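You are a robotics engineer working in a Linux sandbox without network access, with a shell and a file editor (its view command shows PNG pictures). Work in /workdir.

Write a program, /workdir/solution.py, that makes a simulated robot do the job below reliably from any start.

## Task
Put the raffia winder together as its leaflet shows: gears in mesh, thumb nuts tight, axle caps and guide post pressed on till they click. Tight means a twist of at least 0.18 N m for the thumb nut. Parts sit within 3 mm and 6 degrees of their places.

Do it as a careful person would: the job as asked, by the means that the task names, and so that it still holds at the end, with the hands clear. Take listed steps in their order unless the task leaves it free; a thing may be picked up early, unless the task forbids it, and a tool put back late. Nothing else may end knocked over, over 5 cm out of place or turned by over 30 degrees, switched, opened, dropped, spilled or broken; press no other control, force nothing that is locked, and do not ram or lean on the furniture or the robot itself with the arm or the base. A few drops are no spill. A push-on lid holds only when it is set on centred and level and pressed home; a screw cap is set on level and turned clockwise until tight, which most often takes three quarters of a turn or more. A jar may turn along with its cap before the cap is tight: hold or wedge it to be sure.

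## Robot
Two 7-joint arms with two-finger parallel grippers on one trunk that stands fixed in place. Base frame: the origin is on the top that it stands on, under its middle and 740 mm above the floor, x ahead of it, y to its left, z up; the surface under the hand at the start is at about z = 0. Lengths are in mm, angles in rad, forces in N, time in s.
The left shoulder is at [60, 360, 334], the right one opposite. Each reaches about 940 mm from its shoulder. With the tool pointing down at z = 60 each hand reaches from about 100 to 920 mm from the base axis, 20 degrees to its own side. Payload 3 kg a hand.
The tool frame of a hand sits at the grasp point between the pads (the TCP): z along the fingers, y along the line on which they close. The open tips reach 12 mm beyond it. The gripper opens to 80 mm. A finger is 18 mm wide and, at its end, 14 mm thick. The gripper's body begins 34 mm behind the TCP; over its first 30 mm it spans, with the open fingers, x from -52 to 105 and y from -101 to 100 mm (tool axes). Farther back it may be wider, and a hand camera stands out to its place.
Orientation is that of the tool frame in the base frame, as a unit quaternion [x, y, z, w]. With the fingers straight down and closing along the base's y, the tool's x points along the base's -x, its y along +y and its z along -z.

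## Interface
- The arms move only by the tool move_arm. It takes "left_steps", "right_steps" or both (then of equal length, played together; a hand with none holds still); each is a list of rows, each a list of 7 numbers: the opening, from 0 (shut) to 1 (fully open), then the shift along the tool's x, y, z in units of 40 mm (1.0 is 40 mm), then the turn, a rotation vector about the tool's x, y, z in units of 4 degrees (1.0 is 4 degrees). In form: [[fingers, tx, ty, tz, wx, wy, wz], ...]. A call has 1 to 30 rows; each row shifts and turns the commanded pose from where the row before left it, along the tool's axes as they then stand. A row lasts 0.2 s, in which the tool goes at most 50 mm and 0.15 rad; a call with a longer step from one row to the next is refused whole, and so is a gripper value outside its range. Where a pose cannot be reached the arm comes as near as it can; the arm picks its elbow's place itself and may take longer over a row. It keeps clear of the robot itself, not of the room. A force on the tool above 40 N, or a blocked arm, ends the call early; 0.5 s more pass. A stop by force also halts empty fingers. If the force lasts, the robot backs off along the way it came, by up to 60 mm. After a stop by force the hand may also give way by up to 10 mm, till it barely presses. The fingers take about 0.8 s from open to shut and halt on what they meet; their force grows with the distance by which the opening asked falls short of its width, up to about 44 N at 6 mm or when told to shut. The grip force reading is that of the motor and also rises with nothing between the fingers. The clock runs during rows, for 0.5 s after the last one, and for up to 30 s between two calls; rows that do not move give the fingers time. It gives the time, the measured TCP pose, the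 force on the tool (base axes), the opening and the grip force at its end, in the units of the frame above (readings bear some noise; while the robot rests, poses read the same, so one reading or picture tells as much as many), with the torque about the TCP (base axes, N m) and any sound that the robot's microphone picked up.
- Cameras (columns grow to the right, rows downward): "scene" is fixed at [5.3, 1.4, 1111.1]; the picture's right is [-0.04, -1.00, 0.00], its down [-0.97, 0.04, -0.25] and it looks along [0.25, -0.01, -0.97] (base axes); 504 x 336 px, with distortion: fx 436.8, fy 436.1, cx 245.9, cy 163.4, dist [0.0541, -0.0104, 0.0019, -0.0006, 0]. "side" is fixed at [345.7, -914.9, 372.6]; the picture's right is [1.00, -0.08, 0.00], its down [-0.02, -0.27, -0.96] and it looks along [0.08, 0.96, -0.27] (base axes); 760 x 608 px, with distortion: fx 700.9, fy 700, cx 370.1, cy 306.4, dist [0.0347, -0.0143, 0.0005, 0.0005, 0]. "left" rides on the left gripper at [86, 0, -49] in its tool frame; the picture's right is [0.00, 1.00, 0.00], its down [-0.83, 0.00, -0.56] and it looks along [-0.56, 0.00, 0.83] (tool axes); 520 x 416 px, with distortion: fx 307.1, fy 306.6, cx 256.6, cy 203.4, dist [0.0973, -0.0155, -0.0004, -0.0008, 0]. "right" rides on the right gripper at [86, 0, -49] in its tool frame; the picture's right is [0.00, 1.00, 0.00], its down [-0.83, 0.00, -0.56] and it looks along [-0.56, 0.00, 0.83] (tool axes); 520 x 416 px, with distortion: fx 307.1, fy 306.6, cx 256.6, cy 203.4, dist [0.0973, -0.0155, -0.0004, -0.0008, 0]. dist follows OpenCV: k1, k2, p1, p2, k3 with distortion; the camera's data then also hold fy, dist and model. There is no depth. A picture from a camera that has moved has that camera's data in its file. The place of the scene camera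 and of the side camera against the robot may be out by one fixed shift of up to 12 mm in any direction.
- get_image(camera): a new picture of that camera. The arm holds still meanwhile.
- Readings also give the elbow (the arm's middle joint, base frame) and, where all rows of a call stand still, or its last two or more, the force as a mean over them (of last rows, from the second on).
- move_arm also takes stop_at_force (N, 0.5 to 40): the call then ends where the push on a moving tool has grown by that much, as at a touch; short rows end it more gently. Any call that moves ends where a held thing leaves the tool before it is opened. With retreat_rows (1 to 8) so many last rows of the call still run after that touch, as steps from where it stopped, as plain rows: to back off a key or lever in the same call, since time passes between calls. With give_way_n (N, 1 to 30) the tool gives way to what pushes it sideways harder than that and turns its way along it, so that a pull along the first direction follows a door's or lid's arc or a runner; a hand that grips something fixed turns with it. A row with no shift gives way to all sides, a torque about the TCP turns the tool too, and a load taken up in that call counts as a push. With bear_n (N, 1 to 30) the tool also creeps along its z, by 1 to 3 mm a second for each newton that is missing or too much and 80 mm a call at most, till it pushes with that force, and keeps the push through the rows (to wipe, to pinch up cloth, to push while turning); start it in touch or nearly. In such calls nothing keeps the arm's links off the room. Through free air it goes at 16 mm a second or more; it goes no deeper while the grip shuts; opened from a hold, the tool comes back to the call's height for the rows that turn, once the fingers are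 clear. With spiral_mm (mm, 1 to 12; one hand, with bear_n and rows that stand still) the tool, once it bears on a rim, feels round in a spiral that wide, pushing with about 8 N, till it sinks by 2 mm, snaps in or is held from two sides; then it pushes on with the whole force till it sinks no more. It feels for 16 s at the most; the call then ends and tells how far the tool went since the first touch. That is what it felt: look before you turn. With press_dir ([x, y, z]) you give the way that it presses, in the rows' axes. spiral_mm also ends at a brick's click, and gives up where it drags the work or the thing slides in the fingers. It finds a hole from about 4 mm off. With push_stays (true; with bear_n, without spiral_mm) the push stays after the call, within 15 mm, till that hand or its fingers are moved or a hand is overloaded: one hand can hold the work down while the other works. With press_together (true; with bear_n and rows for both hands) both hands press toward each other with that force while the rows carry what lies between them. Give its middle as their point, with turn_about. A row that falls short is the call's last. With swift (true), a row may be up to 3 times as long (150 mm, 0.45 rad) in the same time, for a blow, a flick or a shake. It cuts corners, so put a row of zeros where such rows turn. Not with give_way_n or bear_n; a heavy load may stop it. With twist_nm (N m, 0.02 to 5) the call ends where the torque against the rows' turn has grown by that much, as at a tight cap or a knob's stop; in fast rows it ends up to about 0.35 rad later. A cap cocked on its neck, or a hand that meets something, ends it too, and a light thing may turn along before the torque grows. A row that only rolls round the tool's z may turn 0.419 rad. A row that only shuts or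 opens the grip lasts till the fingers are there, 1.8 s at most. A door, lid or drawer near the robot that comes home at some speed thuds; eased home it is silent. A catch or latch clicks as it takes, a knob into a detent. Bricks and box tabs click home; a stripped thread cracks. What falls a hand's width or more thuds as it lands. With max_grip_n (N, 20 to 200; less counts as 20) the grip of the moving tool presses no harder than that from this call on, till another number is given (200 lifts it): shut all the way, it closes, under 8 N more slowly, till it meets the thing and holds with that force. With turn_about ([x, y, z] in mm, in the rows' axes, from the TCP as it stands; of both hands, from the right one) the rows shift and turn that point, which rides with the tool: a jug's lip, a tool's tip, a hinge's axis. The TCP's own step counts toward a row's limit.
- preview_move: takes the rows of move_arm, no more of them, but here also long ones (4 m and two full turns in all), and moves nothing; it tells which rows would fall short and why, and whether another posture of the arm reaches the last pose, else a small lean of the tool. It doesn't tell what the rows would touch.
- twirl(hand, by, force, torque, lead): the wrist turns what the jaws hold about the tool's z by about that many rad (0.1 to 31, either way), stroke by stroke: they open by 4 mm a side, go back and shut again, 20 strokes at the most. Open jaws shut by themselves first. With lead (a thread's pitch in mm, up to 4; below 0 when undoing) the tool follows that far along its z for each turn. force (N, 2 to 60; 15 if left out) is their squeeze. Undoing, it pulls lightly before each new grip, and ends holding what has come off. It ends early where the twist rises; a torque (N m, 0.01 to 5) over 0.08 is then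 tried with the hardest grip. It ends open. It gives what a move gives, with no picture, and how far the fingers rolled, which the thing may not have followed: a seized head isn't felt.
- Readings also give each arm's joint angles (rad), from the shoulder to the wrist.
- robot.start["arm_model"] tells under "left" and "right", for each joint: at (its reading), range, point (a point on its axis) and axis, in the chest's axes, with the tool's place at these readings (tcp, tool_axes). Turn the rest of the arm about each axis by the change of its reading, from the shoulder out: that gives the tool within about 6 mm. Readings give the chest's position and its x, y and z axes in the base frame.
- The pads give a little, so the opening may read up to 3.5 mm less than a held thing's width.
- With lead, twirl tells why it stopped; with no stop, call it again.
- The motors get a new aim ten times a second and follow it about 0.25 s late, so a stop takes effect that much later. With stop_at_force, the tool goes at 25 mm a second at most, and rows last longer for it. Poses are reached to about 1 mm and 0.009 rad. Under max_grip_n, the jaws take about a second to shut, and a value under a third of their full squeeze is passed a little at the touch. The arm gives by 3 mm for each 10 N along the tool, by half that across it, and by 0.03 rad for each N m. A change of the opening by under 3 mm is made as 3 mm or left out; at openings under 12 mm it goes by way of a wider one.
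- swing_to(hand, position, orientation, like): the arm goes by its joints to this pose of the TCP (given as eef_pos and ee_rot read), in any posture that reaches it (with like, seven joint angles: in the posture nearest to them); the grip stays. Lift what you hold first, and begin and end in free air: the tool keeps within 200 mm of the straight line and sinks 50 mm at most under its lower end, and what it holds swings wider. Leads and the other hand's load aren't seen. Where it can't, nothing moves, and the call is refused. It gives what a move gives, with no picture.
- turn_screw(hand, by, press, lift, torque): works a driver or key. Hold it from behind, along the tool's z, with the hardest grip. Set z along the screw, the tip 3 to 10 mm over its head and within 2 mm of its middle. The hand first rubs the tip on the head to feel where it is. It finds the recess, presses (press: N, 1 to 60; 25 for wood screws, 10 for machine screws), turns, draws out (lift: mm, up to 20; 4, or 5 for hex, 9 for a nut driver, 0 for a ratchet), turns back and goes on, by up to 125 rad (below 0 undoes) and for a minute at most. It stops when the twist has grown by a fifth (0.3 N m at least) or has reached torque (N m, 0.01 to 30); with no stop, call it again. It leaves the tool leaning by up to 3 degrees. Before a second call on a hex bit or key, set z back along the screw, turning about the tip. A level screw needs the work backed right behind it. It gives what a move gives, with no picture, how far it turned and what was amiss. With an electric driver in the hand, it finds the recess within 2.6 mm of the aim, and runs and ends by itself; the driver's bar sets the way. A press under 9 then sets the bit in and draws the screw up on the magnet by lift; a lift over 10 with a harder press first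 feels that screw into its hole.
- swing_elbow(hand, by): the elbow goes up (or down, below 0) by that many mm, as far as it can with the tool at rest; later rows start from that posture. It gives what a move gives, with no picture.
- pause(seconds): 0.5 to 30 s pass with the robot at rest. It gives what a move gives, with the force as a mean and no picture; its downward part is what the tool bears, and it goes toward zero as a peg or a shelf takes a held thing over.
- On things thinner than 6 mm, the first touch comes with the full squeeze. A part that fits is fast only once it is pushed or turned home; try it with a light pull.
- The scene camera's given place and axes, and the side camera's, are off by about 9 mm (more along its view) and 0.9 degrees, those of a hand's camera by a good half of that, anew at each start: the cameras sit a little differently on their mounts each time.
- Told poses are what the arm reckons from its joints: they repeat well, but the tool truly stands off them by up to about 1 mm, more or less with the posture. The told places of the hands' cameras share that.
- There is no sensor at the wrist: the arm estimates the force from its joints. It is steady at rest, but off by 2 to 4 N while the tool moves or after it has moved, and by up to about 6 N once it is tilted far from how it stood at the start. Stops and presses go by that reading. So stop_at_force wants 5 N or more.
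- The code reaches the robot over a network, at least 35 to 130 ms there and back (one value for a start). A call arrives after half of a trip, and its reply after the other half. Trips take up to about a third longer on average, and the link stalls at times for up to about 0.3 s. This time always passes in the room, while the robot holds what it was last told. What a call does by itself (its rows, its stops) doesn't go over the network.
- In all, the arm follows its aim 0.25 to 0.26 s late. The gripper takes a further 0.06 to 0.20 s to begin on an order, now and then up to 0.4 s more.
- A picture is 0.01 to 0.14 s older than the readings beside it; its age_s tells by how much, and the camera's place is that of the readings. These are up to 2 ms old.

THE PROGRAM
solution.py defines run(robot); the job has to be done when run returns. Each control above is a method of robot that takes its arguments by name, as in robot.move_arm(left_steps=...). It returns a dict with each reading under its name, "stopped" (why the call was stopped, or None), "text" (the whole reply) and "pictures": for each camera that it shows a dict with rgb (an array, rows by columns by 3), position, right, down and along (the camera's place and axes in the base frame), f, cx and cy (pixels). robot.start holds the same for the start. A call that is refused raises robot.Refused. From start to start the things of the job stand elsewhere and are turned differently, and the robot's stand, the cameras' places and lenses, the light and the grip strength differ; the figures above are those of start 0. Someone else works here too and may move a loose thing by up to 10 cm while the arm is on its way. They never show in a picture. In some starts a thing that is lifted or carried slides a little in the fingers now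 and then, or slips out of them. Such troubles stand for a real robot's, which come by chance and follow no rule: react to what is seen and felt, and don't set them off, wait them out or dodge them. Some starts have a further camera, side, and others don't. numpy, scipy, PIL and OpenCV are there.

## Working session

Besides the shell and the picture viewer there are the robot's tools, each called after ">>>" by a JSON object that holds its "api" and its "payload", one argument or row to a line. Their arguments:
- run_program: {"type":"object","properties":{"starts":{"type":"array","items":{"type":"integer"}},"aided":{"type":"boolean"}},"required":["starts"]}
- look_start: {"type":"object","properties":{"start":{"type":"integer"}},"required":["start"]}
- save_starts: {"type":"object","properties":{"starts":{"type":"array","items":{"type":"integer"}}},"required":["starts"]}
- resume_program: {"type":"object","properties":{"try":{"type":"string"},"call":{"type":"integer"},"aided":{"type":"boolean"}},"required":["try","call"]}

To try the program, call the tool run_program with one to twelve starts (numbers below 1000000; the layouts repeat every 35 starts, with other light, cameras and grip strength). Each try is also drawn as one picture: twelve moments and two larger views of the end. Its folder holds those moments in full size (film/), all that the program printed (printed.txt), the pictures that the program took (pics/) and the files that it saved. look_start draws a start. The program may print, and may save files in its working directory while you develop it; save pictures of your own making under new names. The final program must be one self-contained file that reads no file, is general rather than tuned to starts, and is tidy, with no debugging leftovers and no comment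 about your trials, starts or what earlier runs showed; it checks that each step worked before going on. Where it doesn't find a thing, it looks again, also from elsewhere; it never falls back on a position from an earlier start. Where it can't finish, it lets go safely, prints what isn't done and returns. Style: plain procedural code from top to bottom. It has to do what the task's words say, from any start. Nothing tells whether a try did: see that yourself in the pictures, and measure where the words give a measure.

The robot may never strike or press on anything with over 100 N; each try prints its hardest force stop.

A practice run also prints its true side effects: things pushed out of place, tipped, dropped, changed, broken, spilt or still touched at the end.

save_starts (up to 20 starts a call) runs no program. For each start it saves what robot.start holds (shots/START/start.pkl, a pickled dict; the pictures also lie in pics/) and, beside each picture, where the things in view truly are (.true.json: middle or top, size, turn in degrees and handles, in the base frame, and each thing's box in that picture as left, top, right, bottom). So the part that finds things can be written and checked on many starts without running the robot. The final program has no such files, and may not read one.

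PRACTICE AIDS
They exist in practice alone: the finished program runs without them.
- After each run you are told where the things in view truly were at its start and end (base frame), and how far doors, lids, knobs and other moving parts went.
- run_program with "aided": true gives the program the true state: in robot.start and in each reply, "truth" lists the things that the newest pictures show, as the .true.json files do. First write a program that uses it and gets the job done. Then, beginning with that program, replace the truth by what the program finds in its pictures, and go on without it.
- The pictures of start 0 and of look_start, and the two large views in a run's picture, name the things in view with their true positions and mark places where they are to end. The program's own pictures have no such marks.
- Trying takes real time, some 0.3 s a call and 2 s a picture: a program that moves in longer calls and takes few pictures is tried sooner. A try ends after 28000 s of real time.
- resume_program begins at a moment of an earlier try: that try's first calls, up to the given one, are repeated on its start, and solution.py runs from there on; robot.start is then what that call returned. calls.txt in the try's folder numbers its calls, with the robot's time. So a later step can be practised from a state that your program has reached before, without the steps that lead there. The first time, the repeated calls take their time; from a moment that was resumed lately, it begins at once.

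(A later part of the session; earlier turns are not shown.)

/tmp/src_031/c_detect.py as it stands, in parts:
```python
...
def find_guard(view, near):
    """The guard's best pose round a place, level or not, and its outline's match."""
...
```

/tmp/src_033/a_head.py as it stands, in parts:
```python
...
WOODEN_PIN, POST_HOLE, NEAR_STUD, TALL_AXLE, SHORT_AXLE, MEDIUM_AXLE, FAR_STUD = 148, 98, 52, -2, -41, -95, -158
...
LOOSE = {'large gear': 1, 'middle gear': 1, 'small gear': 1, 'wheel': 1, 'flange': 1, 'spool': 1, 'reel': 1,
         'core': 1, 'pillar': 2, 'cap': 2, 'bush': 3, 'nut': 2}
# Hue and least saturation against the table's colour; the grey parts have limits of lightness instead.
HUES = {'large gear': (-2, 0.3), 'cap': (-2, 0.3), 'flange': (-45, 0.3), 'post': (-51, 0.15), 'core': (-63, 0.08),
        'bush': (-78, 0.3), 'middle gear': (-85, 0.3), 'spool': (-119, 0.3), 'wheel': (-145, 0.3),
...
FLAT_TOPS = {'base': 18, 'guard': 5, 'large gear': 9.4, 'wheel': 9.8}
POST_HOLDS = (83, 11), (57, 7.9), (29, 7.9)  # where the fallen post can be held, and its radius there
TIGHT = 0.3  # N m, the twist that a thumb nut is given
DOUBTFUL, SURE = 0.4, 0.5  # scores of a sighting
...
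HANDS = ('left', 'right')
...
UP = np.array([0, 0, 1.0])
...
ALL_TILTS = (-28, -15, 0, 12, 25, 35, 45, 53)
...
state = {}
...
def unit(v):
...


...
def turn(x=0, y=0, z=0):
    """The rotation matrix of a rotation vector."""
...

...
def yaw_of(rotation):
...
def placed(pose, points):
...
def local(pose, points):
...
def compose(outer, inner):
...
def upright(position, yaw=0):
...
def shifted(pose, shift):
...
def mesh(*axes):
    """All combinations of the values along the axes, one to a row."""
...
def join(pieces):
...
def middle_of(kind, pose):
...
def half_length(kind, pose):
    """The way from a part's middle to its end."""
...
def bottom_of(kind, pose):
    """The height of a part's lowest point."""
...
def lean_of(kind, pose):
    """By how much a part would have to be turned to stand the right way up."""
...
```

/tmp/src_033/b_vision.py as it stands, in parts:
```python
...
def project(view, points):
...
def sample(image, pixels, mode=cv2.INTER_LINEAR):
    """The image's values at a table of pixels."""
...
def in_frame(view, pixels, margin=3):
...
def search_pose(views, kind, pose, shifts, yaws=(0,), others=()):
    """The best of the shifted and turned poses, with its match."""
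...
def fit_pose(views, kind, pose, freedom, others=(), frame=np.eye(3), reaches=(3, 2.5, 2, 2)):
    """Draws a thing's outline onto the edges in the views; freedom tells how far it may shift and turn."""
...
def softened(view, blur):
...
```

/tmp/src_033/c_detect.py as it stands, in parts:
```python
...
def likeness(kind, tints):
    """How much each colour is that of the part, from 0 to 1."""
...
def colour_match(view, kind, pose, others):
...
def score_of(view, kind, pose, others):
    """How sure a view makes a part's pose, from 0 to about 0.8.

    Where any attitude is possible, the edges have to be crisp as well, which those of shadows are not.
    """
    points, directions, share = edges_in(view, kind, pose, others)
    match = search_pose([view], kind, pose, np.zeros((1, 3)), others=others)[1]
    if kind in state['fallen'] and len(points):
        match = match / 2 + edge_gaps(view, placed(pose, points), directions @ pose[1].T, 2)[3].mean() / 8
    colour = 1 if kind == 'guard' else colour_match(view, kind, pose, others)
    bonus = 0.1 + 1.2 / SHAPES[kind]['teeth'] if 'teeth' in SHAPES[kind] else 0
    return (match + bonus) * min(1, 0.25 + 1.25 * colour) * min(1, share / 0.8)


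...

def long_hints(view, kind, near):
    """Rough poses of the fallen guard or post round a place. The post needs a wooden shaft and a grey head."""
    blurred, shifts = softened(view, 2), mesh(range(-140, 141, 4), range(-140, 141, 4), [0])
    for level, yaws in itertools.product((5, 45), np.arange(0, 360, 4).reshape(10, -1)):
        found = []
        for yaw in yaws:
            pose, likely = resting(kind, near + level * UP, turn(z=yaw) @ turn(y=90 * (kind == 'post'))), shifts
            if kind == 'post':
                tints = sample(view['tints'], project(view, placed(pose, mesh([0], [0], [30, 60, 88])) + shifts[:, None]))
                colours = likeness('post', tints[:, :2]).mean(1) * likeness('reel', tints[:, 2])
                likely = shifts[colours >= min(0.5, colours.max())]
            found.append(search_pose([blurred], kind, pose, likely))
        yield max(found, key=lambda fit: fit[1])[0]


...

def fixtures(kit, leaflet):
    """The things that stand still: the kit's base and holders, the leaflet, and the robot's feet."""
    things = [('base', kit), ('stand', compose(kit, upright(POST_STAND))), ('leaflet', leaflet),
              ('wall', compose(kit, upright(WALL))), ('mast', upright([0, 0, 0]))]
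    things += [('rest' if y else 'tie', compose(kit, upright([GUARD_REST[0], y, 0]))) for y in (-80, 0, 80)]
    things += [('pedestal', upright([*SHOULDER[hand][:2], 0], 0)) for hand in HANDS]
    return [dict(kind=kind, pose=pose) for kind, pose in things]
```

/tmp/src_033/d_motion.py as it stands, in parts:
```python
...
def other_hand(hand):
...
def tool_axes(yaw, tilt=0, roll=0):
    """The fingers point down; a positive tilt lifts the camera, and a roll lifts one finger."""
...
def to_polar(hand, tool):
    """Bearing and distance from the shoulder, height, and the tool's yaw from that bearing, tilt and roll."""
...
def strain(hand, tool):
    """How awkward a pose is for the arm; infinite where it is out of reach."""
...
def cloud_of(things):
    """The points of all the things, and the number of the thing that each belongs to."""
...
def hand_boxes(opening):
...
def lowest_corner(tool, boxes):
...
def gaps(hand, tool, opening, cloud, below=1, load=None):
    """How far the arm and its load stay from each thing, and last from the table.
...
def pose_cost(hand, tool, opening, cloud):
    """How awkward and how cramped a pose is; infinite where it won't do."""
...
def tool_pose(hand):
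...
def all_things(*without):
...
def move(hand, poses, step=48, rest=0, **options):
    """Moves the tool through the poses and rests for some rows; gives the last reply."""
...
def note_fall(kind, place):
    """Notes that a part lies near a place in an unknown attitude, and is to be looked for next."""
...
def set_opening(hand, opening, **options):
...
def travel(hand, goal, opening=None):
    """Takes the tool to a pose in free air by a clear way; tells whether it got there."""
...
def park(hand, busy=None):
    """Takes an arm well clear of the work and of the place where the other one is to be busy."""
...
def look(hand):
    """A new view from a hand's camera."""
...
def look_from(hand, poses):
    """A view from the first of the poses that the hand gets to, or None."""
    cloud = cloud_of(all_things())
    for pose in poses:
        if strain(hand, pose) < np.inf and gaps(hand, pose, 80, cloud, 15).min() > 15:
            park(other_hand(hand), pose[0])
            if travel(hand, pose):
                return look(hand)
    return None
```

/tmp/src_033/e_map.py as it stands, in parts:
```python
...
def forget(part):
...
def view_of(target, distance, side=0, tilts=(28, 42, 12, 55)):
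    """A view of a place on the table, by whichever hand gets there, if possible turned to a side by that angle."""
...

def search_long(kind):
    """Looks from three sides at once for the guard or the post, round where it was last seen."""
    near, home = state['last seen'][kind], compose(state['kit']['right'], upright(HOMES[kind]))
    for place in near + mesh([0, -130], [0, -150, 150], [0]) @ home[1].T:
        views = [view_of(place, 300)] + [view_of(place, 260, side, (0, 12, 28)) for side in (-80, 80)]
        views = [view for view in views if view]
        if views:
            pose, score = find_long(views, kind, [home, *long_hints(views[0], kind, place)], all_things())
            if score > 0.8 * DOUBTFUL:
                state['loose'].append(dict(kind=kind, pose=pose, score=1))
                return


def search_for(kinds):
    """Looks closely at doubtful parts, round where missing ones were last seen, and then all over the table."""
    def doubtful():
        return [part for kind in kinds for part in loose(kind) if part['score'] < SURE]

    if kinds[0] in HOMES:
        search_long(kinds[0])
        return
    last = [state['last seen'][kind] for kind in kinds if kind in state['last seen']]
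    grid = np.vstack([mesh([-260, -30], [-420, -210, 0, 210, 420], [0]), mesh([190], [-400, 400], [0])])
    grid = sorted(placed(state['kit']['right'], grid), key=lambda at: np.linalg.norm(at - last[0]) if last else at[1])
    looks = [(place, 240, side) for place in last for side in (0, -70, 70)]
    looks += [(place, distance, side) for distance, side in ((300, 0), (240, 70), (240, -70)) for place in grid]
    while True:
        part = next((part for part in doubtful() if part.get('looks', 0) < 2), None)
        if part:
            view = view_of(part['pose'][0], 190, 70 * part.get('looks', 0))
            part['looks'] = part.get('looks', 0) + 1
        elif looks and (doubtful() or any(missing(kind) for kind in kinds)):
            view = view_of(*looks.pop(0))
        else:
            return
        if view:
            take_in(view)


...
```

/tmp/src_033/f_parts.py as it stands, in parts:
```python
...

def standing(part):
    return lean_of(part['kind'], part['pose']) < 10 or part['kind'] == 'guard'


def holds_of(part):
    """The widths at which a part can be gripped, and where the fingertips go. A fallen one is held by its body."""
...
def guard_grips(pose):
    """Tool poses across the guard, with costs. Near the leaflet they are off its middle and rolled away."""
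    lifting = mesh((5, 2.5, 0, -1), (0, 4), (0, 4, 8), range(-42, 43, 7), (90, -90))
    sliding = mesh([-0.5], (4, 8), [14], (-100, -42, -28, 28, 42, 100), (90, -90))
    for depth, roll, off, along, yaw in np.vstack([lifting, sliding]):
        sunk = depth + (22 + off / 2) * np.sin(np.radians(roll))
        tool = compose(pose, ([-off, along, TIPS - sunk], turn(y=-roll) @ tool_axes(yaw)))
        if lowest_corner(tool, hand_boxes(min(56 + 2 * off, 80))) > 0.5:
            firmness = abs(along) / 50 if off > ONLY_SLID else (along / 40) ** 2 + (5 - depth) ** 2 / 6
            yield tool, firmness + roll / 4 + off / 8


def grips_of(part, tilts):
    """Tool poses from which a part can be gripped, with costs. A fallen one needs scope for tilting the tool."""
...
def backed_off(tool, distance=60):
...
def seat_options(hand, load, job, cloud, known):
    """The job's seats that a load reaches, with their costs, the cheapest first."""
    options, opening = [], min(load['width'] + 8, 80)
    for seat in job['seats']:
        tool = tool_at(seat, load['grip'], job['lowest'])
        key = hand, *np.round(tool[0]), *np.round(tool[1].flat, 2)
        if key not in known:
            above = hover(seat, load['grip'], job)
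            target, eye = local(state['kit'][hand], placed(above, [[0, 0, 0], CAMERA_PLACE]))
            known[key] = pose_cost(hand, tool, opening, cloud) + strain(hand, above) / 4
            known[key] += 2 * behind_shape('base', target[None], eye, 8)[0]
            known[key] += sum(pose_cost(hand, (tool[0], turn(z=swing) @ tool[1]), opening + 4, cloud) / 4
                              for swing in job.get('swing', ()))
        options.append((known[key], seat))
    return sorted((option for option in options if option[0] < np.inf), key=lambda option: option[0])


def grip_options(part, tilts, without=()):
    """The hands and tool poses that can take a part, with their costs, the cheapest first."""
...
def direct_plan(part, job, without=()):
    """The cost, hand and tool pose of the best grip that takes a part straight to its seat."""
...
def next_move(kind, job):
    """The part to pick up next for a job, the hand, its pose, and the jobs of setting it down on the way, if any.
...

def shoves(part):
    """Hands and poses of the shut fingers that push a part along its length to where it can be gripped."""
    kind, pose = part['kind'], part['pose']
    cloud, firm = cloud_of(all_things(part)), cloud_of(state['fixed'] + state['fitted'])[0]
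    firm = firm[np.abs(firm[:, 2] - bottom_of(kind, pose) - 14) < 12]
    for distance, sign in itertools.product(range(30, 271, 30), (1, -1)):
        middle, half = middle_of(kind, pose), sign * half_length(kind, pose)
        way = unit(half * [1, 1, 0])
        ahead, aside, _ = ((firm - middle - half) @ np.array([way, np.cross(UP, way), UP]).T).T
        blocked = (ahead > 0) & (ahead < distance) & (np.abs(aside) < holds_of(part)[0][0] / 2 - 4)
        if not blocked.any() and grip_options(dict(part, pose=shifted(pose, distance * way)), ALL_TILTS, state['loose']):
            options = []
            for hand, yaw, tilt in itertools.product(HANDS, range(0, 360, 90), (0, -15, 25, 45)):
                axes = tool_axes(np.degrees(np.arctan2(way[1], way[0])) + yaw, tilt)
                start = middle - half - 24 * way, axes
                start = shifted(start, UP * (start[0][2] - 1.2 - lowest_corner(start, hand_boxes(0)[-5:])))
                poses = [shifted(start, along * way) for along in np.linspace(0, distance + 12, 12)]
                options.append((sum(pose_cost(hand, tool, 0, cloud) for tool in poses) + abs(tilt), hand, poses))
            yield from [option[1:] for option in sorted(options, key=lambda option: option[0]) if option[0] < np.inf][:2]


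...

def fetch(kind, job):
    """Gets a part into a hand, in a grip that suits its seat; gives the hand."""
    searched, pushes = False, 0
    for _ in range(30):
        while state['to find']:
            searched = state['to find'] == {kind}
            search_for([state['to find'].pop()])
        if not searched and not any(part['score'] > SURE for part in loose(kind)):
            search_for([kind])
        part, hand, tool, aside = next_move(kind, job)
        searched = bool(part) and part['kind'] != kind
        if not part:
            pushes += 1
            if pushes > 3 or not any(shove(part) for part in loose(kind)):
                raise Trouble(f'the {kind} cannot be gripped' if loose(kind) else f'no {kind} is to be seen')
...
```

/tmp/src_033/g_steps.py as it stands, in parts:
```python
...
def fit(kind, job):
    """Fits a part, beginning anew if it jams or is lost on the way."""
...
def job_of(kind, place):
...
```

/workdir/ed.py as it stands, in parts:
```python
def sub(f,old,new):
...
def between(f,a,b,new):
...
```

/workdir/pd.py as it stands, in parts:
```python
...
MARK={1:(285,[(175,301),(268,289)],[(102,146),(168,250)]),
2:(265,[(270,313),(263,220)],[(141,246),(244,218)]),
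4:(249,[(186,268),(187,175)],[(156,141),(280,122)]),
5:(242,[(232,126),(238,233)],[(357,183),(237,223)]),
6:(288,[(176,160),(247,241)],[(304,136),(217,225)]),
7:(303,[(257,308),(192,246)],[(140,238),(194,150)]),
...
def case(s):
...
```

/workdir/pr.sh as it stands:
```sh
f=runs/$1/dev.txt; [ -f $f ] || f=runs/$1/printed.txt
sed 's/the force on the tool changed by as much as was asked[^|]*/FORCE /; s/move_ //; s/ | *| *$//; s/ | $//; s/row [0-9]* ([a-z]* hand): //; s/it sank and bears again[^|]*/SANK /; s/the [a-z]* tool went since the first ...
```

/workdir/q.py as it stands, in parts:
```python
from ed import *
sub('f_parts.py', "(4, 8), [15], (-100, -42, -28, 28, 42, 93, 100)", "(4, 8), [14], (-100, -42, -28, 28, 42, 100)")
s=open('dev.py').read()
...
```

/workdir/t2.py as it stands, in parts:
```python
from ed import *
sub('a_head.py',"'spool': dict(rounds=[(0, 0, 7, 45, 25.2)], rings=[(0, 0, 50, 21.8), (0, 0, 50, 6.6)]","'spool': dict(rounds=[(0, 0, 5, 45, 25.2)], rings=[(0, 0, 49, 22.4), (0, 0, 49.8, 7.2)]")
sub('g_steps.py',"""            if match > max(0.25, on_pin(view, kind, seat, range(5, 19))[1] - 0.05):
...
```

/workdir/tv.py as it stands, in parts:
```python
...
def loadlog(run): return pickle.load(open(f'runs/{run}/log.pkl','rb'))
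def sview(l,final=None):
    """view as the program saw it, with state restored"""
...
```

```bash
cd /workdir; export OMP_NUM_THREADS=1 OPENBLAS_NUM_THREADS=1 PYTHONPATH=.:$PYTHONPATH; cat > t.py <<'E'
from ed import *
between('c_detect.py','def long_hints(','def fixtures(','''def find_guard(views, near, others):
    """The pose, level or not, and the score that several views give the fallen guard round a place."""
    freedom, reaches, found = np.array([9, 9, 25, 12, 12, 3]), (9, 9, 7, 7, 5, 5, 4, 3, 2, 2), []
    first, blurred = softened(views[0], 2), [softened(view, 1) for view in views]
    shifts = mesh(range(-140, 141, 4), range(-140, 141, 4), [0])
    for level, yaws in itertools.product((5, 45), np.arange(0, 360, 4).reshape(10, -1)):
        pose, _ = search_pose([first], 'guard', upright(near + level * UP), shifts, yaws)
        pose, _ = fit_pose(views[:1], 'guard', pose, freedom, reaches=reaches)
        ray = unit(pose[0] - first['camera'][0])
        pitches = np.outer(range(-15, 16, 5), unit(np.cross(ray, pose[1][:, 1])))
        pose, _ = max((search_pose(blurred, 'guard', (pose[0], turn(*pitch) @ pose[1]), np.outer(range(-30, 31), ray))
                       for pitch in pitches), key=lambda fit: fit[1])
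        pose, _ = fit_pose(views, 'guard', pose, freedom, others, reaches=reaches[4:])
        found.append((pose, np.median([score_of(view, 'guard', pose, others) for view in views])))
    return max(found, key=lambda fit: fit[1])


def post_colours(view):
    """The view with a picture of how much each pixel is like the post's wooden shaft and like its pale head."""
    tints = view['tints']
    light = tints[..., 2] - cv2.GaussianBlur(tints[..., 2], (0, 0), 15)
    pale = np.clip(2 - np.hypot(tints[..., 0], tints[..., 1]) / 0.1, 0, 1) * np.clip(0.5 + light / 0.5, 0, 1)
    return dict(view, colours=np.dstack([likeness('post', tints), pale]).astype(np.float32))


def post_match(views, heads, axes):
    """For rows of poses: how much the post's shaft and head stand out. One that lies on something gains a little."""
    contrast = np.zeros((len(heads), 2))
    for view, (channel, sign, marks) in itertools.product(views, POST_MARKS):
        along, aside = np.vstack([marks, np.multiply(marks, [1, -1])]).T[..., None]
        across = unit(np.cross(axes, heads - view['camera'][0]))
        pixels = project(view, heads[:, None] + (along - POST_HEAD) * axes[:, None] + aside * across[:, None])
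        contrast[:, channel] += sign * (sample(view['colours'], pixels)[..., channel] * in_frame(view, pixels)).mean(1)
    ends = heads[:, 2:] + axes[:, 2:] * [8, -65] - [11, 7.9]
    contact = np.exp(-((ends[..., None] - [0, FLAT_TOPS['base']]) / 2.5) ** 2).sum((1, 2))
    return np.maximum(contrast / len(views) + [0.6, 0], 0).prod(1) * (1 + 0.08 * contact) / 1.6


def find_post(views, near):
    """The pose and score of the fallen post round a place: from pale spots next to wood, by ever finer trials."""
    views, steps = [post_colours(view) for view in views], range(-160, 161, 4)
    places, likely = near + mesh(steps, steps, range(10, 91, 5)), 0
    for view in views:
        pixels = project(view, places).reshape(len(steps), -1, 2)
        fine, coarse = (sample(cv2.GaussianBlur(view['colours'], (0, 0), blur), pixels) for blur in (3, 11))
        likely += (np.minimum(coarse[..., 0], 0.1) * (fine - coarse)[..., 1] * in_frame(view, pixels)).ravel()
    ways = [UP] + [turn(z=yaw) @ turn(y=tilt) @ UP for yaw, tilt in mesh(range(0, 360, 8), (72, 87, 102))]
    heads, axes = places[np.argsort(-likely)[:600]].repeat(len(ways), 0), np.tile(ways, (600, 1))
    noise = np.random.default_rng(0).normal
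    for spread in (3, 3, 2, 2, 1.2, 1.2, 0.7, 0.4, 0):
        scores = np.hstack([post_match(views, *rows) for rows in zip(np.split(heads, 8), np.split(axes, 8))])
        kept = np.argsort(-scores)[:100].repeat(40)
        heads, axes = heads[kept] + noise(0, spread, (4000, 3)), unit(axes[kept] + noise(0, spread / 60, (4000, 3)))
    tilt, yaw = np.degrees([np.arccos(axes[0, 2]), np.arctan2(axes[0, 1], axes[0, 0])])
    return compose((heads[0], turn(z=yaw) @ turn(y=tilt * (tilt > 10))), upright(-POST_HEAD * UP)), scores.max()


''')
sub('a_head.py',"'post': (-51, 0.15)","'post': (-50, 0.3)")
sub('a_head.py',"POST_HOLDS = (83, 11), (57, 7.9), (29, 7.9)  # where the fallen post can be held, and its radius there\n",
'''POST_HEAD = 83
POST_HOLDS = (POST_HEAD, 11), (57, 7.9), (29, 7.9)  # where the fallen post can be held, and its radius there
# Points (along, aside) on and round the post's shaft, and on and round its head, with their colour and sign.
POST_MARKS = [(0, 1, [(5, 2), (13, 2), *itertools.product((22, 34, 46, 58, 68), (2, 6))]),
              (0, -1, [(5, 7), (13, 7), *itertools.product((22, 34, 46, 58, 68), [10])]),
              (1, 1, [(75, 2), (75, 8), (83, 3), (88, 3), (91, 2), (91, 8)]),
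              (1, -1, [(69, 5), (75, 14), (83, 11), (91, 14), (99, 3), (99, 8)])]
''')
between('e_map.py','def search_long(','def search_for(','''def search_long(kind):
    """Looks from three sides at once for the guard or the post, round where it was last seen."""
    for place in state['last seen'][kind] + mesh([0, -130], [0, -150, 150], [0]) @ state['kit']['right'][1].T:
        views = [view_of(place, 300)] + [view_of(place, 260, side, (0, 12, 28)) for side in (-80, 80)]
        views = [view for view in views if view]
        if len(views) > 1:
            pose, score = find_post(views, place) if kind == 'post' else find_guard(views, place, all_things())
            if score > DOUBTFUL:
                state['loose'].append(dict(kind=kind, pose=pose, score=1))
                return


''')
sub('c_detect.py',"    colour = 1 if kind == 'guard' else colour_match(view, kind, pose, others)\n","    colour = colour_match(view, kind, pose, others) if kind in LOOSE else 1\n")
sub('d_motion.py','''            if travel(hand, pose):
                return look(hand)
    return None''','''            if travel(hand, pose):
                if state['opening'][hand] < 80:
                    set_opening(hand, 80)
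                return look(hand)
    return None''')
E
python t.py; cat > t.py <<'E'
from pd import *
for s in MARK:
    views,true,L=case(s)
    out=[]
    for i in range(0,min(len(L),18)-2,3):
        views=[sview(l) for l in L[i:i+3]]
        place=state['last seen']['post']+(mesh([0, -130], [0, -150, 150], [0]) @ state['kit']['right'][1].T)[i//3]
        t=time.time();pose,sc=find_post(views,place)
        out.append(f"{np.linalg.norm(middle_of('post',pose)-middle_of('post',true)):.0f} z{middle_of('post',pose)[2]:.0f}/{lean_of('post',pose):.0f} {sc:.2f}")
    print(s,' | '.join(out),round(time.time()-t,1))
E
python t.py
```

```text
1 2 z23/95 0.69 | 298 z36/70 0.25 | 4 z20/100 0.47 | 201 z51/91 0.20 | 301 z35/72 0.35 | 70 z27/87 0.25 1.8
2 1 z10/87 0.67 | 3 z12/82 0.64 | 102 z-18/14 0.31 | 59 z2/79 0.21 | 198 z38/67 0.32 | 138 z29/115 0.25 2.0
4 1 z9/87 0.94 | 3 z9/87 0.87 | 125 z28/72 0.25 | 3 z10/87 0.57 | 1 z10/86 0.50 | 98 z24/55 0.19 1.8
5 2 z21/102 0.78 | 2 z21/103 0.42 | 6 z20/101 0.42 | 4 z23/105 0.55 | 151 z60/107 0.29 | 7 z21/102 0.81 2.1
6 5 z32/80 0.48 | 2 z29/83 0.48 | 180 z32/75 0.18 | 6 z32/94 0.66 | 1 z27/90 0.47 | 52 z20/101 0.17 1.8
7 3 z12/83 0.65 | 117 z35/71 0.32 | 70 z49/92 0.20 | 114 z35/71 0.32 | 147 z37/68 0.30 | 392 z3/67 0.19 1.8
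8 2 z10/87 0.66 | 4 z12/82 0.62 | 130 z12/80 0.27 | 123 z58/101 0.22 | 181 z38/67 0.29 | 30 z20/102 0.30 1.7
```

```bash
cd /workdir; export OMP_NUM_THREADS=1 OPENBLAS_NUM_THREADS=1 PYTHONPATH=.:$PYTHONPATH; cat > pd3.py <<'E'
from pd import *
for s in map(int,sys.argv[1:]):
    views,true,L=case(s)
    pose,sc=find_post(views,state['last seen']['post'])
    part=dict(kind='post',pose=pose,score=1);state['loose'].append(part);state['no good']=[]
    t=time.time();job=job_of('post',POST_HOLE)
    opts=grip_options(part,ALL_TILTS)
    p,hand,tool,aside=next_move('post',job)
    print(s,len(opts),[(round(c,1),h[0],round(to_polar(h,t_)[4]),round(local(pose,t_[0])[2])) for c,h,t_ in opts[:4]],'plan',p and p['kind'],hand,tool and (to_polar(hand,tool).round(),local(pose,tool[0]).round()),aside and [j['spot'] for j in aside[:1]],round(time.time()-t),flush=True)
    if not p:
        sh=list(itertools.islice(shoves(part),2));print('  shoves',[(h,(q[-1][0]-q[0][0]).round()) for h,q in sh],round(time.time()-t))
E
python pd3.py 1 2 4 5 > /tmp/a.txt & python pd3.py 6 7 8; wait; cat /tmp/a.txt; sh pr.sh 034_start0 200| tail -12
cat > t.py <<'E'
from tv import *
L=loadlog('034_start0')[-6:]
im=np.vstack([np.hstack([l['pic']['rgb'] for l in L[:3]]),np.hstack([l['pic']['rgb'] for l in L[3:]])])
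cv2.imwrite('v/a.png',im[...,::-1])
E
python t.py
```

```text
6 6 [(np.float64(25.6), 'l', 35, 28), (np.float64(26.7), 'r', 35, 28), (np.float64(58.3), 'l', 25, 29), (np.float64(59.0), 'r', 25, 29)] plan post right (array([ 56., 637.,  36., -39.,  35.,   0.]), array([-8., -0., 28.])) [array([ 460., -360.,    0.])] 58
7 0 [] plan None None None None 1
  shoves [] 5
8 11 [(np.float64(14.2), 'r', 25, 56), (np.float64(15.6), 'l', 0, 61), (np.float64(16.1), 'r', 0, 61), (np.float64(21.2), 'r', 35, 55)] plan post left (array([-31., 523.,  15.,   3.,   0.,   0.]), array([-4., -0., 61.])) [array([460., 360.,   0.])] 27
1 45 [(np.float64(6.5), 'r', -15, 57), (np.float64(6.7), 'l', -15, 57), (np.float64(8.5), 'l', 25, 58), (np.float64(8.6), 'r', 0, 83)] plan post left (array([ -45.,  508.,   29., -165.,  -15.,    0.]), array([-6., -0., 57.])) [array([340., 180.,   0.])] 51
2 14 [(np.float64(13.3), 'l', 0, 57), (np.float64(13.6), 'r', 25, 56), (np.float64(13.8), 'r', 0, 57), (np.float64(14.0), 'l', 0, 53)] plan post left (array([-29., 531.,  15.,   4.,   0.,   0.]), array([-4., -0., 57.])) [array([460., 360.,   0.])] 43
4 8 [(np.float64(8.3), 'r', -28, 31), (np.float64(8.4), 'l', -28, 31), (np.float64(9.7), 'l', 25, 31), (np.float64(10.5), 'r', 25, 31)] plan post left (array([ -34.,  480.,   17., -173.,  -28.,    0.]), array([-8., -0., 31.])) [array([560., 320.,   0.])] 31
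5 21 [(np.float64(26.8), 'r', -15, 29), (np.float64(31.3), 'r', 12, 28), (np.float64(32.7), 'l', 12, 28), (np.float64(37.3), 'r', -15, 27)] plan post right (array([ 51., 648.,  31., -75., -15.,   0.]), array([-6.,  0., 29.])) [array([420., 280.,   0.])] 20
[250] pick guard [485.6 66. 12.2] r570 y48 t0 ro-0 score 1 True w 43.5 err [0.6 -1. -0.3] tilt 0 yawerr 0.1
[252] DROP guard [423.3 -7.8 169.7] kit [38.4 -72. 169.7] -12
[254] caught False
[254] search ['guard'] []
[263] find long 3 [450.4 26.7 2.3] [1. 120. 0.1] 0.82 0 err [0.4 -1.3 -0.7] tilt 180 yawerr -0.5
[263] found [([450.0, 27.0, -0.0], 0, 1.0, 'err [0.4 -1.3 -0.7] tilt 180 yawerr -0.5')]
[272] shove True guard
[272] search ['guard'] []
[285] find long 3 [449.2 -97.3 2.1] [1.4 120. 0.1] 0.84 0 
[285] found [([449.0, -97.0, -0.0], 0, 1.0, '')]
[285] shove False guard
[287] end t 644.3 cpu 166
```

View /workdir/v/a.png

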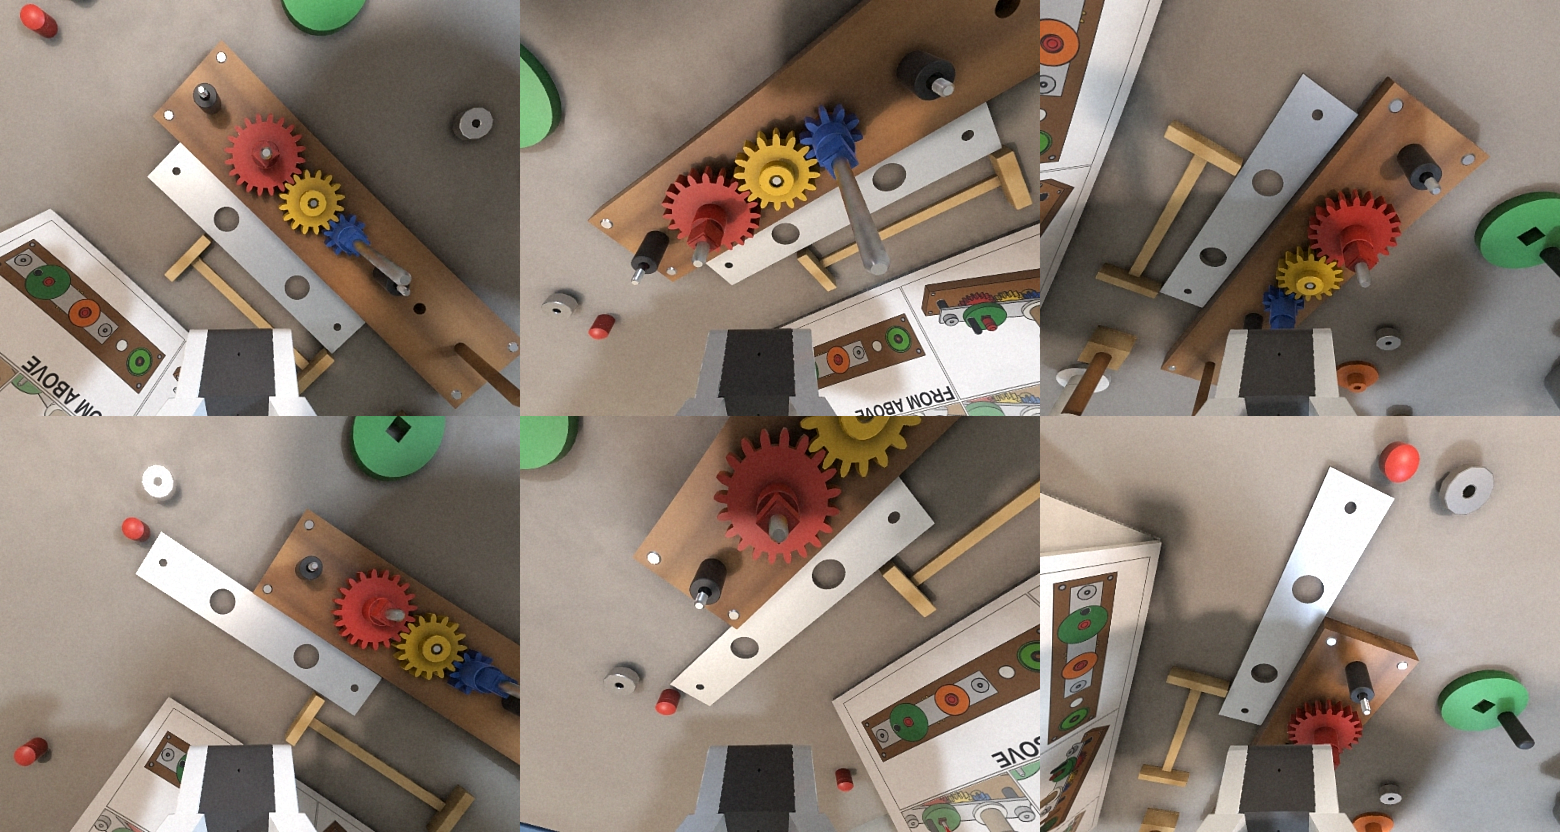

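```bash
cd /workdir; export OMP_NUM_THREADS=1 OPENBLAS_NUM_THREADS=1 PYTHONPATH=.:$PYTHONPATH; cat > t.py <<'E'
from tv import *
L=loadlog('034_start0')[-3:]
views=[sview(l) for l in L];t=time.time()
pose,sc=find_guard(views,state['last seen']['guard'],all_things());print(local(state['kit']['right'],pose[0]),yaw_of(pose[1]),sc,time.time()-t)
part=dict(kind='guard',pose=pose,score=1);state['loose'].append(part)
job=job_of('guard',TALL_AXLE)
for d in (0,15,30,60,90,120):
    p=dict(part,pose=shifted(pose,[0,-d,0]))
    o=grip_options(p,ALL_TILTS,[part]);o2=grip_options(p,ALL_TILTS,state['loose'])
    print(d,len(o),len(o2),[(round(c,1),h[0],local(p['pose'],t_[0]).round()) for c,h,t_ in o[:2]],direct_plan(p,job,[part])[:2])
print(list(shoves(part)))
cloud=cloud_of(all_things(part));half=-half_length('guard',pose)*np.sign(half_length('guard',pose)[1]);way=unit(half)
for hand, yaw, tilt in itertools.product(HANDS, range(0, 360, 90), (0, -15, 25, 45)):
    axes = tool_axes(np.degrees(np.arctan2(way[1], way[0])) + yaw, tilt)
    start = middle_of('guard',pose) - half - 24 * way, axes
    start = shifted(start, UP * (start[0][2] - 1.2 - lowest_corner(start, hand_boxes(0)[-5:])))
    g=gaps(hand,start,0,cloud);T=all_things(part)+[dict(kind='table')]
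    print(hand,yaw,tilt,round(strain(hand,start),1),T[g.argmin()]['kind'],round(g.min(),1),end=' | ')
E
python t.py
```

```text
[  64.46 -161.45   -0.44] -0.6692326740637817 0.8370656583145564 20.33167791366577
0 0 0 [] (inf, None)
15 0 0 [] (inf, None)
30 0 0 [] (inf, None)
60 0 0 [] (inf, None)
90 0 0 [] (inf, None)
120 0 0 [] (inf, None)
[]
left 0 0 0.1 base 0.0 | left 0 -15 1.5 base 0.0 | left 0 25 0.4 base 0.0 | left 0 45 0.6 base 0.0 | left 90 0 0.1 small gear 0.0 | left 90 -15 inf base 0.0 | left 90 25 0.3 base 0.0 | left 90 45 0.5 leaflet -27.1 | left 180 0 inf base 0.0 | left 180 -15 inf base 0.0 | left 180 25 inf base 0.0 | left 180 45 inf base 0.0 | left 270 0 0.4 base 0.3 | left 270 -15 0.5 leaflet 4.2 | left 270 25 inf base 0.0 | left 270 45 inf base 0.0 | right 0 0 inf base 0.0 | right 0 -15 inf base 0.0 | right 0 25 inf base 0.0 | right 0 45 inf base 0.0 | right 90 0 0.2 small gear 0.0 | right 90 -15 0.9 base 0.0 | right 90 25 0.5 base 0.0 | right 90 45 1.0 leaflet -27.1 | right 180 0 0.1 base 0.0 | right 180 -15 0.9 base 0.0 | right 180 25 0.5 base 0.0 | right 180 45 1.0 base 0.0 | right 270 0 0.4 base 0.3 | right 270 -15 0.6 leaflet 4.2 | right 270 25 inf base 0.0 | right 270 45 inf base 0.0 | 
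```

```bash
cd /workdir; export OMP_NUM_THREADS=1 OPENBLAS_NUM_THREADS=1 PYTHONPATH=.:$PYTHONPATH; cat > t.py <<'E'
from ed import *
sub('f_parts.py','''    lifting = mesh((5, 2.5, 0, -1), (0, 4), (0, 4, 8), range(-42, 43, 7), (90, -90))
''','''    pose = shifted(pose, UP * max(0, -pose[0][2]))
    lifting = mesh((5, 2.5, 0, -1), (0, 4), (0, 4, 8), range(-42, 43, 7), (90, -90))
''')
sub('f_parts.py','''        if not blocked.any() and grip_options(dict(part, pose=shifted(pose, distance * way)), ALL_TILTS, state['loose']):
''','''        moved = dict(part, pose=shifted(pose, (distance - 20) * way))
        if not blocked.any() and grip_options(moved, ALL_TILTS, state['loose']):
''')
E
python t.py; cat > t.py <<'E'
from pd import *
import tv
for s in (7,6,5):
    views,true,L=case(s)
    pose,sc=find_post(views,state['last seen']['post'])
    part=dict(kind='post',pose=pose,score=1);state['loose'].append(part);state['no good']=[]
    print(s,local(state['kit']['right'],placed(pose,[[0,0,0],[0,0,93]])).round().tolist())
    T=all_things()+[dict(kind='table')];cloud=cloud_of(all_things())
    for along,r in [(83,11)]+[(a,7.9) for a in (63,57,49,41,33,25)]:
        tv.POST_HOLDS=[(along,r)];out=[]
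        for extra in (12,6):
            best=max(((gaps(h,t,2*r+extra,cloud).min(),T[gaps(h,t,2*r+extra,cloud).argmin()]['kind']) for t,c in grips_of(part,ALL_TILTS) for h in HANDS if strain(h,t)<np.inf))
            out.append((round(float(best[0]),1),best[1]))
        print('  ',along,out)
E
python t.py
```

```text
7 [[45.0, 40.0, 6.0], [97.0, 117.0, 17.0]]
   83 [(0.0, 'stand'), (0.0, 'stand')]
   63 [(0.0, 'stand'), (0.0, 'stand')]
   57 [(0.0, 'stand'), (0.0, 'stand')]
   49 [(0.0, 'rest'), (0.0, 'rest')]
   41 [(0.0, 'base'), (0.0, 'base')]
   33 [(0.0, 'base'), (0.0, 'base')]
   25 [(0.0, 'base'), (0.0, 'base')]
6 [[61.0, 108.0, 24.0], [-27.0, 82.0, 40.0]]
   83 [(0.0, 'base'), (0.0, 'base')]
   63 [(0.0, 'guard'), (0.0, 'guard')]
   57 [(0.0, 'leaflet'), (0.0, 'leaflet')]
   49 [(0.0, 'spool'), (0.0, 'spool')]
   41 [(0.4, 'spool'), (0.4, 'spool')]
   33 [(0.8, 'leaflet'), (2.2, 'spool')]
   25 [(3.7, 'spool'), (3.1, 'post')]
5 [[108.0, 169.0, 31.0], [25.0, 206.0, 12.0]]
   83 [(0.0, 'base'), (0.0, 'base')]
   63 [(0.0, 'base'), (0.0, 'base')]
   57 [(0.0, 'spool'), (0.0, 'spool')]
   49 [(0.7, 'stand'), (1.0, 'stand')]
   41 [(0.0, 'stand'), (0.0, 'stand')]
   33 [(1.0, 'stand'), (1.0, 'stand')]
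   25 [(6.1, 'post'), (3.1, 'post')]
```

```bash
cd /workdir; export OMP_NUM_THREADS=1 OPENBLAS_NUM_THREADS=1 PYTHONPATH=.:$PYTHONPATH; cat > t.py <<'E'
from ed import *
between('f_parts.py','def shoves(','def fetch(','''def pushes_of(part):
    """Where to push a fallen part, which way and how far: along its length to where it can be gripped, or round."""
    kind, pose = part['kind'], part['pose']
    middle, half, width = middle_of(kind, pose), half_length(kind, pose), holds_of(part)[0][0]
    firm = cloud_of(state['fixed'] + state['fitted'])[0]
    firm = firm[np.abs(firm[:, 2] - bottom_of(kind, pose) - 14) < 12]
    for distance, sign in itertools.product(range(30, 271, 30), (1, -1)):
        way = unit(sign * half * [1, 1, 0])
        ahead, aside = np.array([way, np.cross(UP, way)]) @ (firm - middle - sign * half).T
        blocked = (ahead > 0) & (ahead < distance) & (np.abs(aside) < width / 2 - 4)
        moved = dict(part, pose=shifted(pose, (distance - 20) * way))
        if not blocked.any() and grip_options(moved, ALL_TILTS, state['loose']):
            yield middle - sign * half, way, distance
    for distance, along, sign in itertools.product((25, 12), (0.9, -0.9, 0.5, -0.5), (1, -1)):
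        way = sign * unit(np.cross(UP, half))
        yield middle + along * half - way * (width / 2 - 6), way, distance


def shove(part):
    """Pushes a fallen part out of a narrow place with the shut fingers; tells whether they have got at it."""
    cloud = cloud_of(all_things(part))
    for point, way, distance in pushes_of(part) if part['kind'] == 'guard' or not standing(part) else ():
        options = []
        for hand, yaw, tilt in itertools.product(HANDS, range(0, 360, 90), (0, -15, 25, 45)):
            start = point - 24 * way, tool_axes(np.degrees(np.arctan2(way[1], way[0])) + yaw, tilt)
            start = shifted(start, UP * (point[2] - 1.2 - lowest_corner(start, hand_boxes(0)[-5:])))
            poses = [shifted(start, along * way) for along in np.linspace(0, distance + 12, 12)]
            options.append((sum(pose_cost(hand, tool, 0, cloud) for tool in poses) + abs(tilt), hand, poses))
        for _, hand, poses in feasible(options)[:2]:
            park(other_hand(hand), point)
            if travel(hand, backed_off(poses[0]), 0):
                if not move(hand, poses[:1], step=5, rest=1, stop_at_force=10)['stopped']:
                    move(hand, poses[-1:], step=5, stop_at_force=12)
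                forget(part)
                note_fall(part['kind'], part['pose'][0] + tool_pose(hand)[0] - poses[0][0])
                move(hand, [backed_off(tool_pose(hand))], step=20)
                return True
    return False


''')
sub('f_parts.py','''    return sorted((option for option in options if option[0] < np.inf), key=lambda option: option[0])
''','''    return feasible(options)
''')
sub('f_parts.py','''def standing(part):''','''def feasible(options):
    """The options whose cost, which comes first in each, is finite, the cheapest first."""
    return sorted((option for option in options if option[0] < np.inf), key=lambda option: option[0])


def standing(part):''')
E
python t.py; cat > t.py <<'E'
from pd import *
import tv
views,true,L=case(7)
pose,sc=find_post(views,state['last seen']['post'])
part=dict(kind='post',pose=pose,score=1);state['loose'].append(part);state['no good']=[]
K=state['kit']['right']
tv.park=lambda *a:None
def tr(hand,goal,o): print(hand,local(K,goal[0]),to_polar(hand,goal));return False
tv.travel=tr
po=tv.pushes_of
def pp(part):
    for x in po(part): print('push',local(K,x[0]),x[1]@K[1],x[2]);yield x
tv.pushes_of=pp
shove(part)
E
python t.py
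```

```text
push [45.48 40.29  5.99] [0.55 0.83 0.  ] 30
push [45.48 40.29  5.99] [0.55 0.83 0.  ] 60
push [45.48 40.29  5.99] [0.55 0.83 0.  ] 90
push [45.48 40.29  5.99] [0.55 0.83 0.  ] 120
push [45.48 40.29  5.99] [0.55 0.83 0.  ] 180
push [45.48 40.29  5.99] [0.55 0.83 0.  ] 210
push [45.48 40.29  5.99] [0.55 0.83 0.  ] 240
push [45.48 40.29  5.99] [0.55 0.83 0.  ] 270
push [ 98.51 110.9   16.79] [-0.83  0.55  0.  ] 25
right [118.49  97.6   87.89] [ 44.33 574.7   87.89  57.01   0.     0.  ]
left [118.49  97.6   87.89] [-37.76 519.96  87.89 -40.9    0.     0.  ]
push [ 90.19 116.44  16.79] [ 0.83 -0.55  0.  ] 25
right [ 70.21 129.74  87.89] [ 48.92 608.23  87.89  52.42   0.     0.  ]
left [ 81.02 122.55  89.12] [-34.29 486.82  89.12 -44.37  25.     0.  ]
push [52.21 41.38  6.56] [-0.83  0.55  0.  ] 25
push [43.89 46.92  6.56] [ 0.83 -0.55  0.  ] 25
push [88.22 95.45 14.52] [-0.83  0.55  0.  ] 25
right [108.2   82.15  85.62] [ 45.37 559.23  85.62  55.98   0.     0.  ]
push [ 79.9  100.99  14.52] [ 0.83 -0.55  0.  ] 25
left [ 70.73 107.1   86.84] [-35.89 474.03  86.84 -42.76  25.     0.  ]
right [ 66.44 109.95  87.01] [ 49.42 588.77  87.01  51.93 -15.     0.  ]
push [62.5  56.83  8.83] [-0.83  0.55  0.  ] 25
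push [54.18 62.37  8.83] [ 0.83 -0.55  0.  ] 25
push [ 98.51 110.9   16.79] [-0.83  0.55  0.  ] 12
right [118.49  97.6   87.89] [ 44.33 574.7   87.89  57.01   0.     0.  ]
left [118.49  97.6   87.89] [-37.76 519.96  87.89 -40.9    0.     0.  ]
push [ 90.19 116.44  16.79] [ 0.83 -0.55  0.  ] 12
right [ 70.21 129.74  87.89] [ 48.92 608.23  87.89  52.42   0.     0.  ]
right [ 76.73 125.4   89.29] [ 48.33 603.49  89.29  53.01 -15.     0.  ]
push [52.21 41.38  6.56] [-0.83  0.55  0.  ] 12
push [43.89 46.92  6.56] [ 0.83 -0.55  0.  ] 12
push [88.22 95.45 14.52] [-0.83  0.55  0.  ] 12
right [108.2   82.15  85.62] [ 45.37 559.23  85.62  55.98   0.     0.  ]
push [ 79.9  100.99  14.52] [ 0.83 -0.55  0.  ] 12
left [ 70.73 107.1   86.84] [-35.89 474.03  86.84 -42.76  25.     0.  ]
right [ 66.44 109.95  87.01] [ 49.42 588.77  87.01  51.93 -15.     0.  ]
push [62.5  56.83  8.83] [-0.83  0.55  0.  ] 12
left [93.28 36.33 81.16] [-44.5  490.63  81.16 -34.15  25.    -0.  ]
right [88.99 39.18 81.33] [ 47.53 516.75  81.33  53.82 -15.     0.  ]
push [54.18 62.37  8.83] [ 0.83 -0.55  0.  ] 12
```

```bash
cd /workdir; export OMP_NUM_THREADS=1 OPENBLAS_NUM_THREADS=1 PYTHONPATH=.:$PYTHONPATH; sed -e 's/^STEPS = .*/STEPS = STEPS[-2:]/' extra_long.py > extra_post.py; cat >> extra_post.py <<'E'
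_survey = survey
def survey():
    _survey()
    K = state['kit']['right']
    for kind, y, z in (('guard', -53, 46), ('nut', 52, 52), ('nut', -158, 52), ('wheel', -95, 54), ('reel', -2, 54), ('core', -2, 59), ('flange', -2, 107), ('cap', -2, 126)):
        state['fixed'].append(dict(kind=kind, pose=compose(K, upright([0, y, z], -90 * (kind == 'wheel')))))
    state['loose'] = [p for p in state['loose'] if p['kind'] != 'guard']
E
sed -i "s/^_wrap('find_long'.*/for _n in ('post', 'guard'): _wrap('find_' + _n, lambda r, pre, views, *a, kind=_n: say('find', kind, len(views), local(state['kit']['right'], middle_of(kind, r[0])), half_length(kind, r[0]), round(r[1], 2), round(lean_of(kind, r[0])), _err(kind, r[0])))/" dev.py
cp extra_post.py extra.py; EXTRA=1 python mk.py; python -c "import solution"
```

```text
(no output)
```

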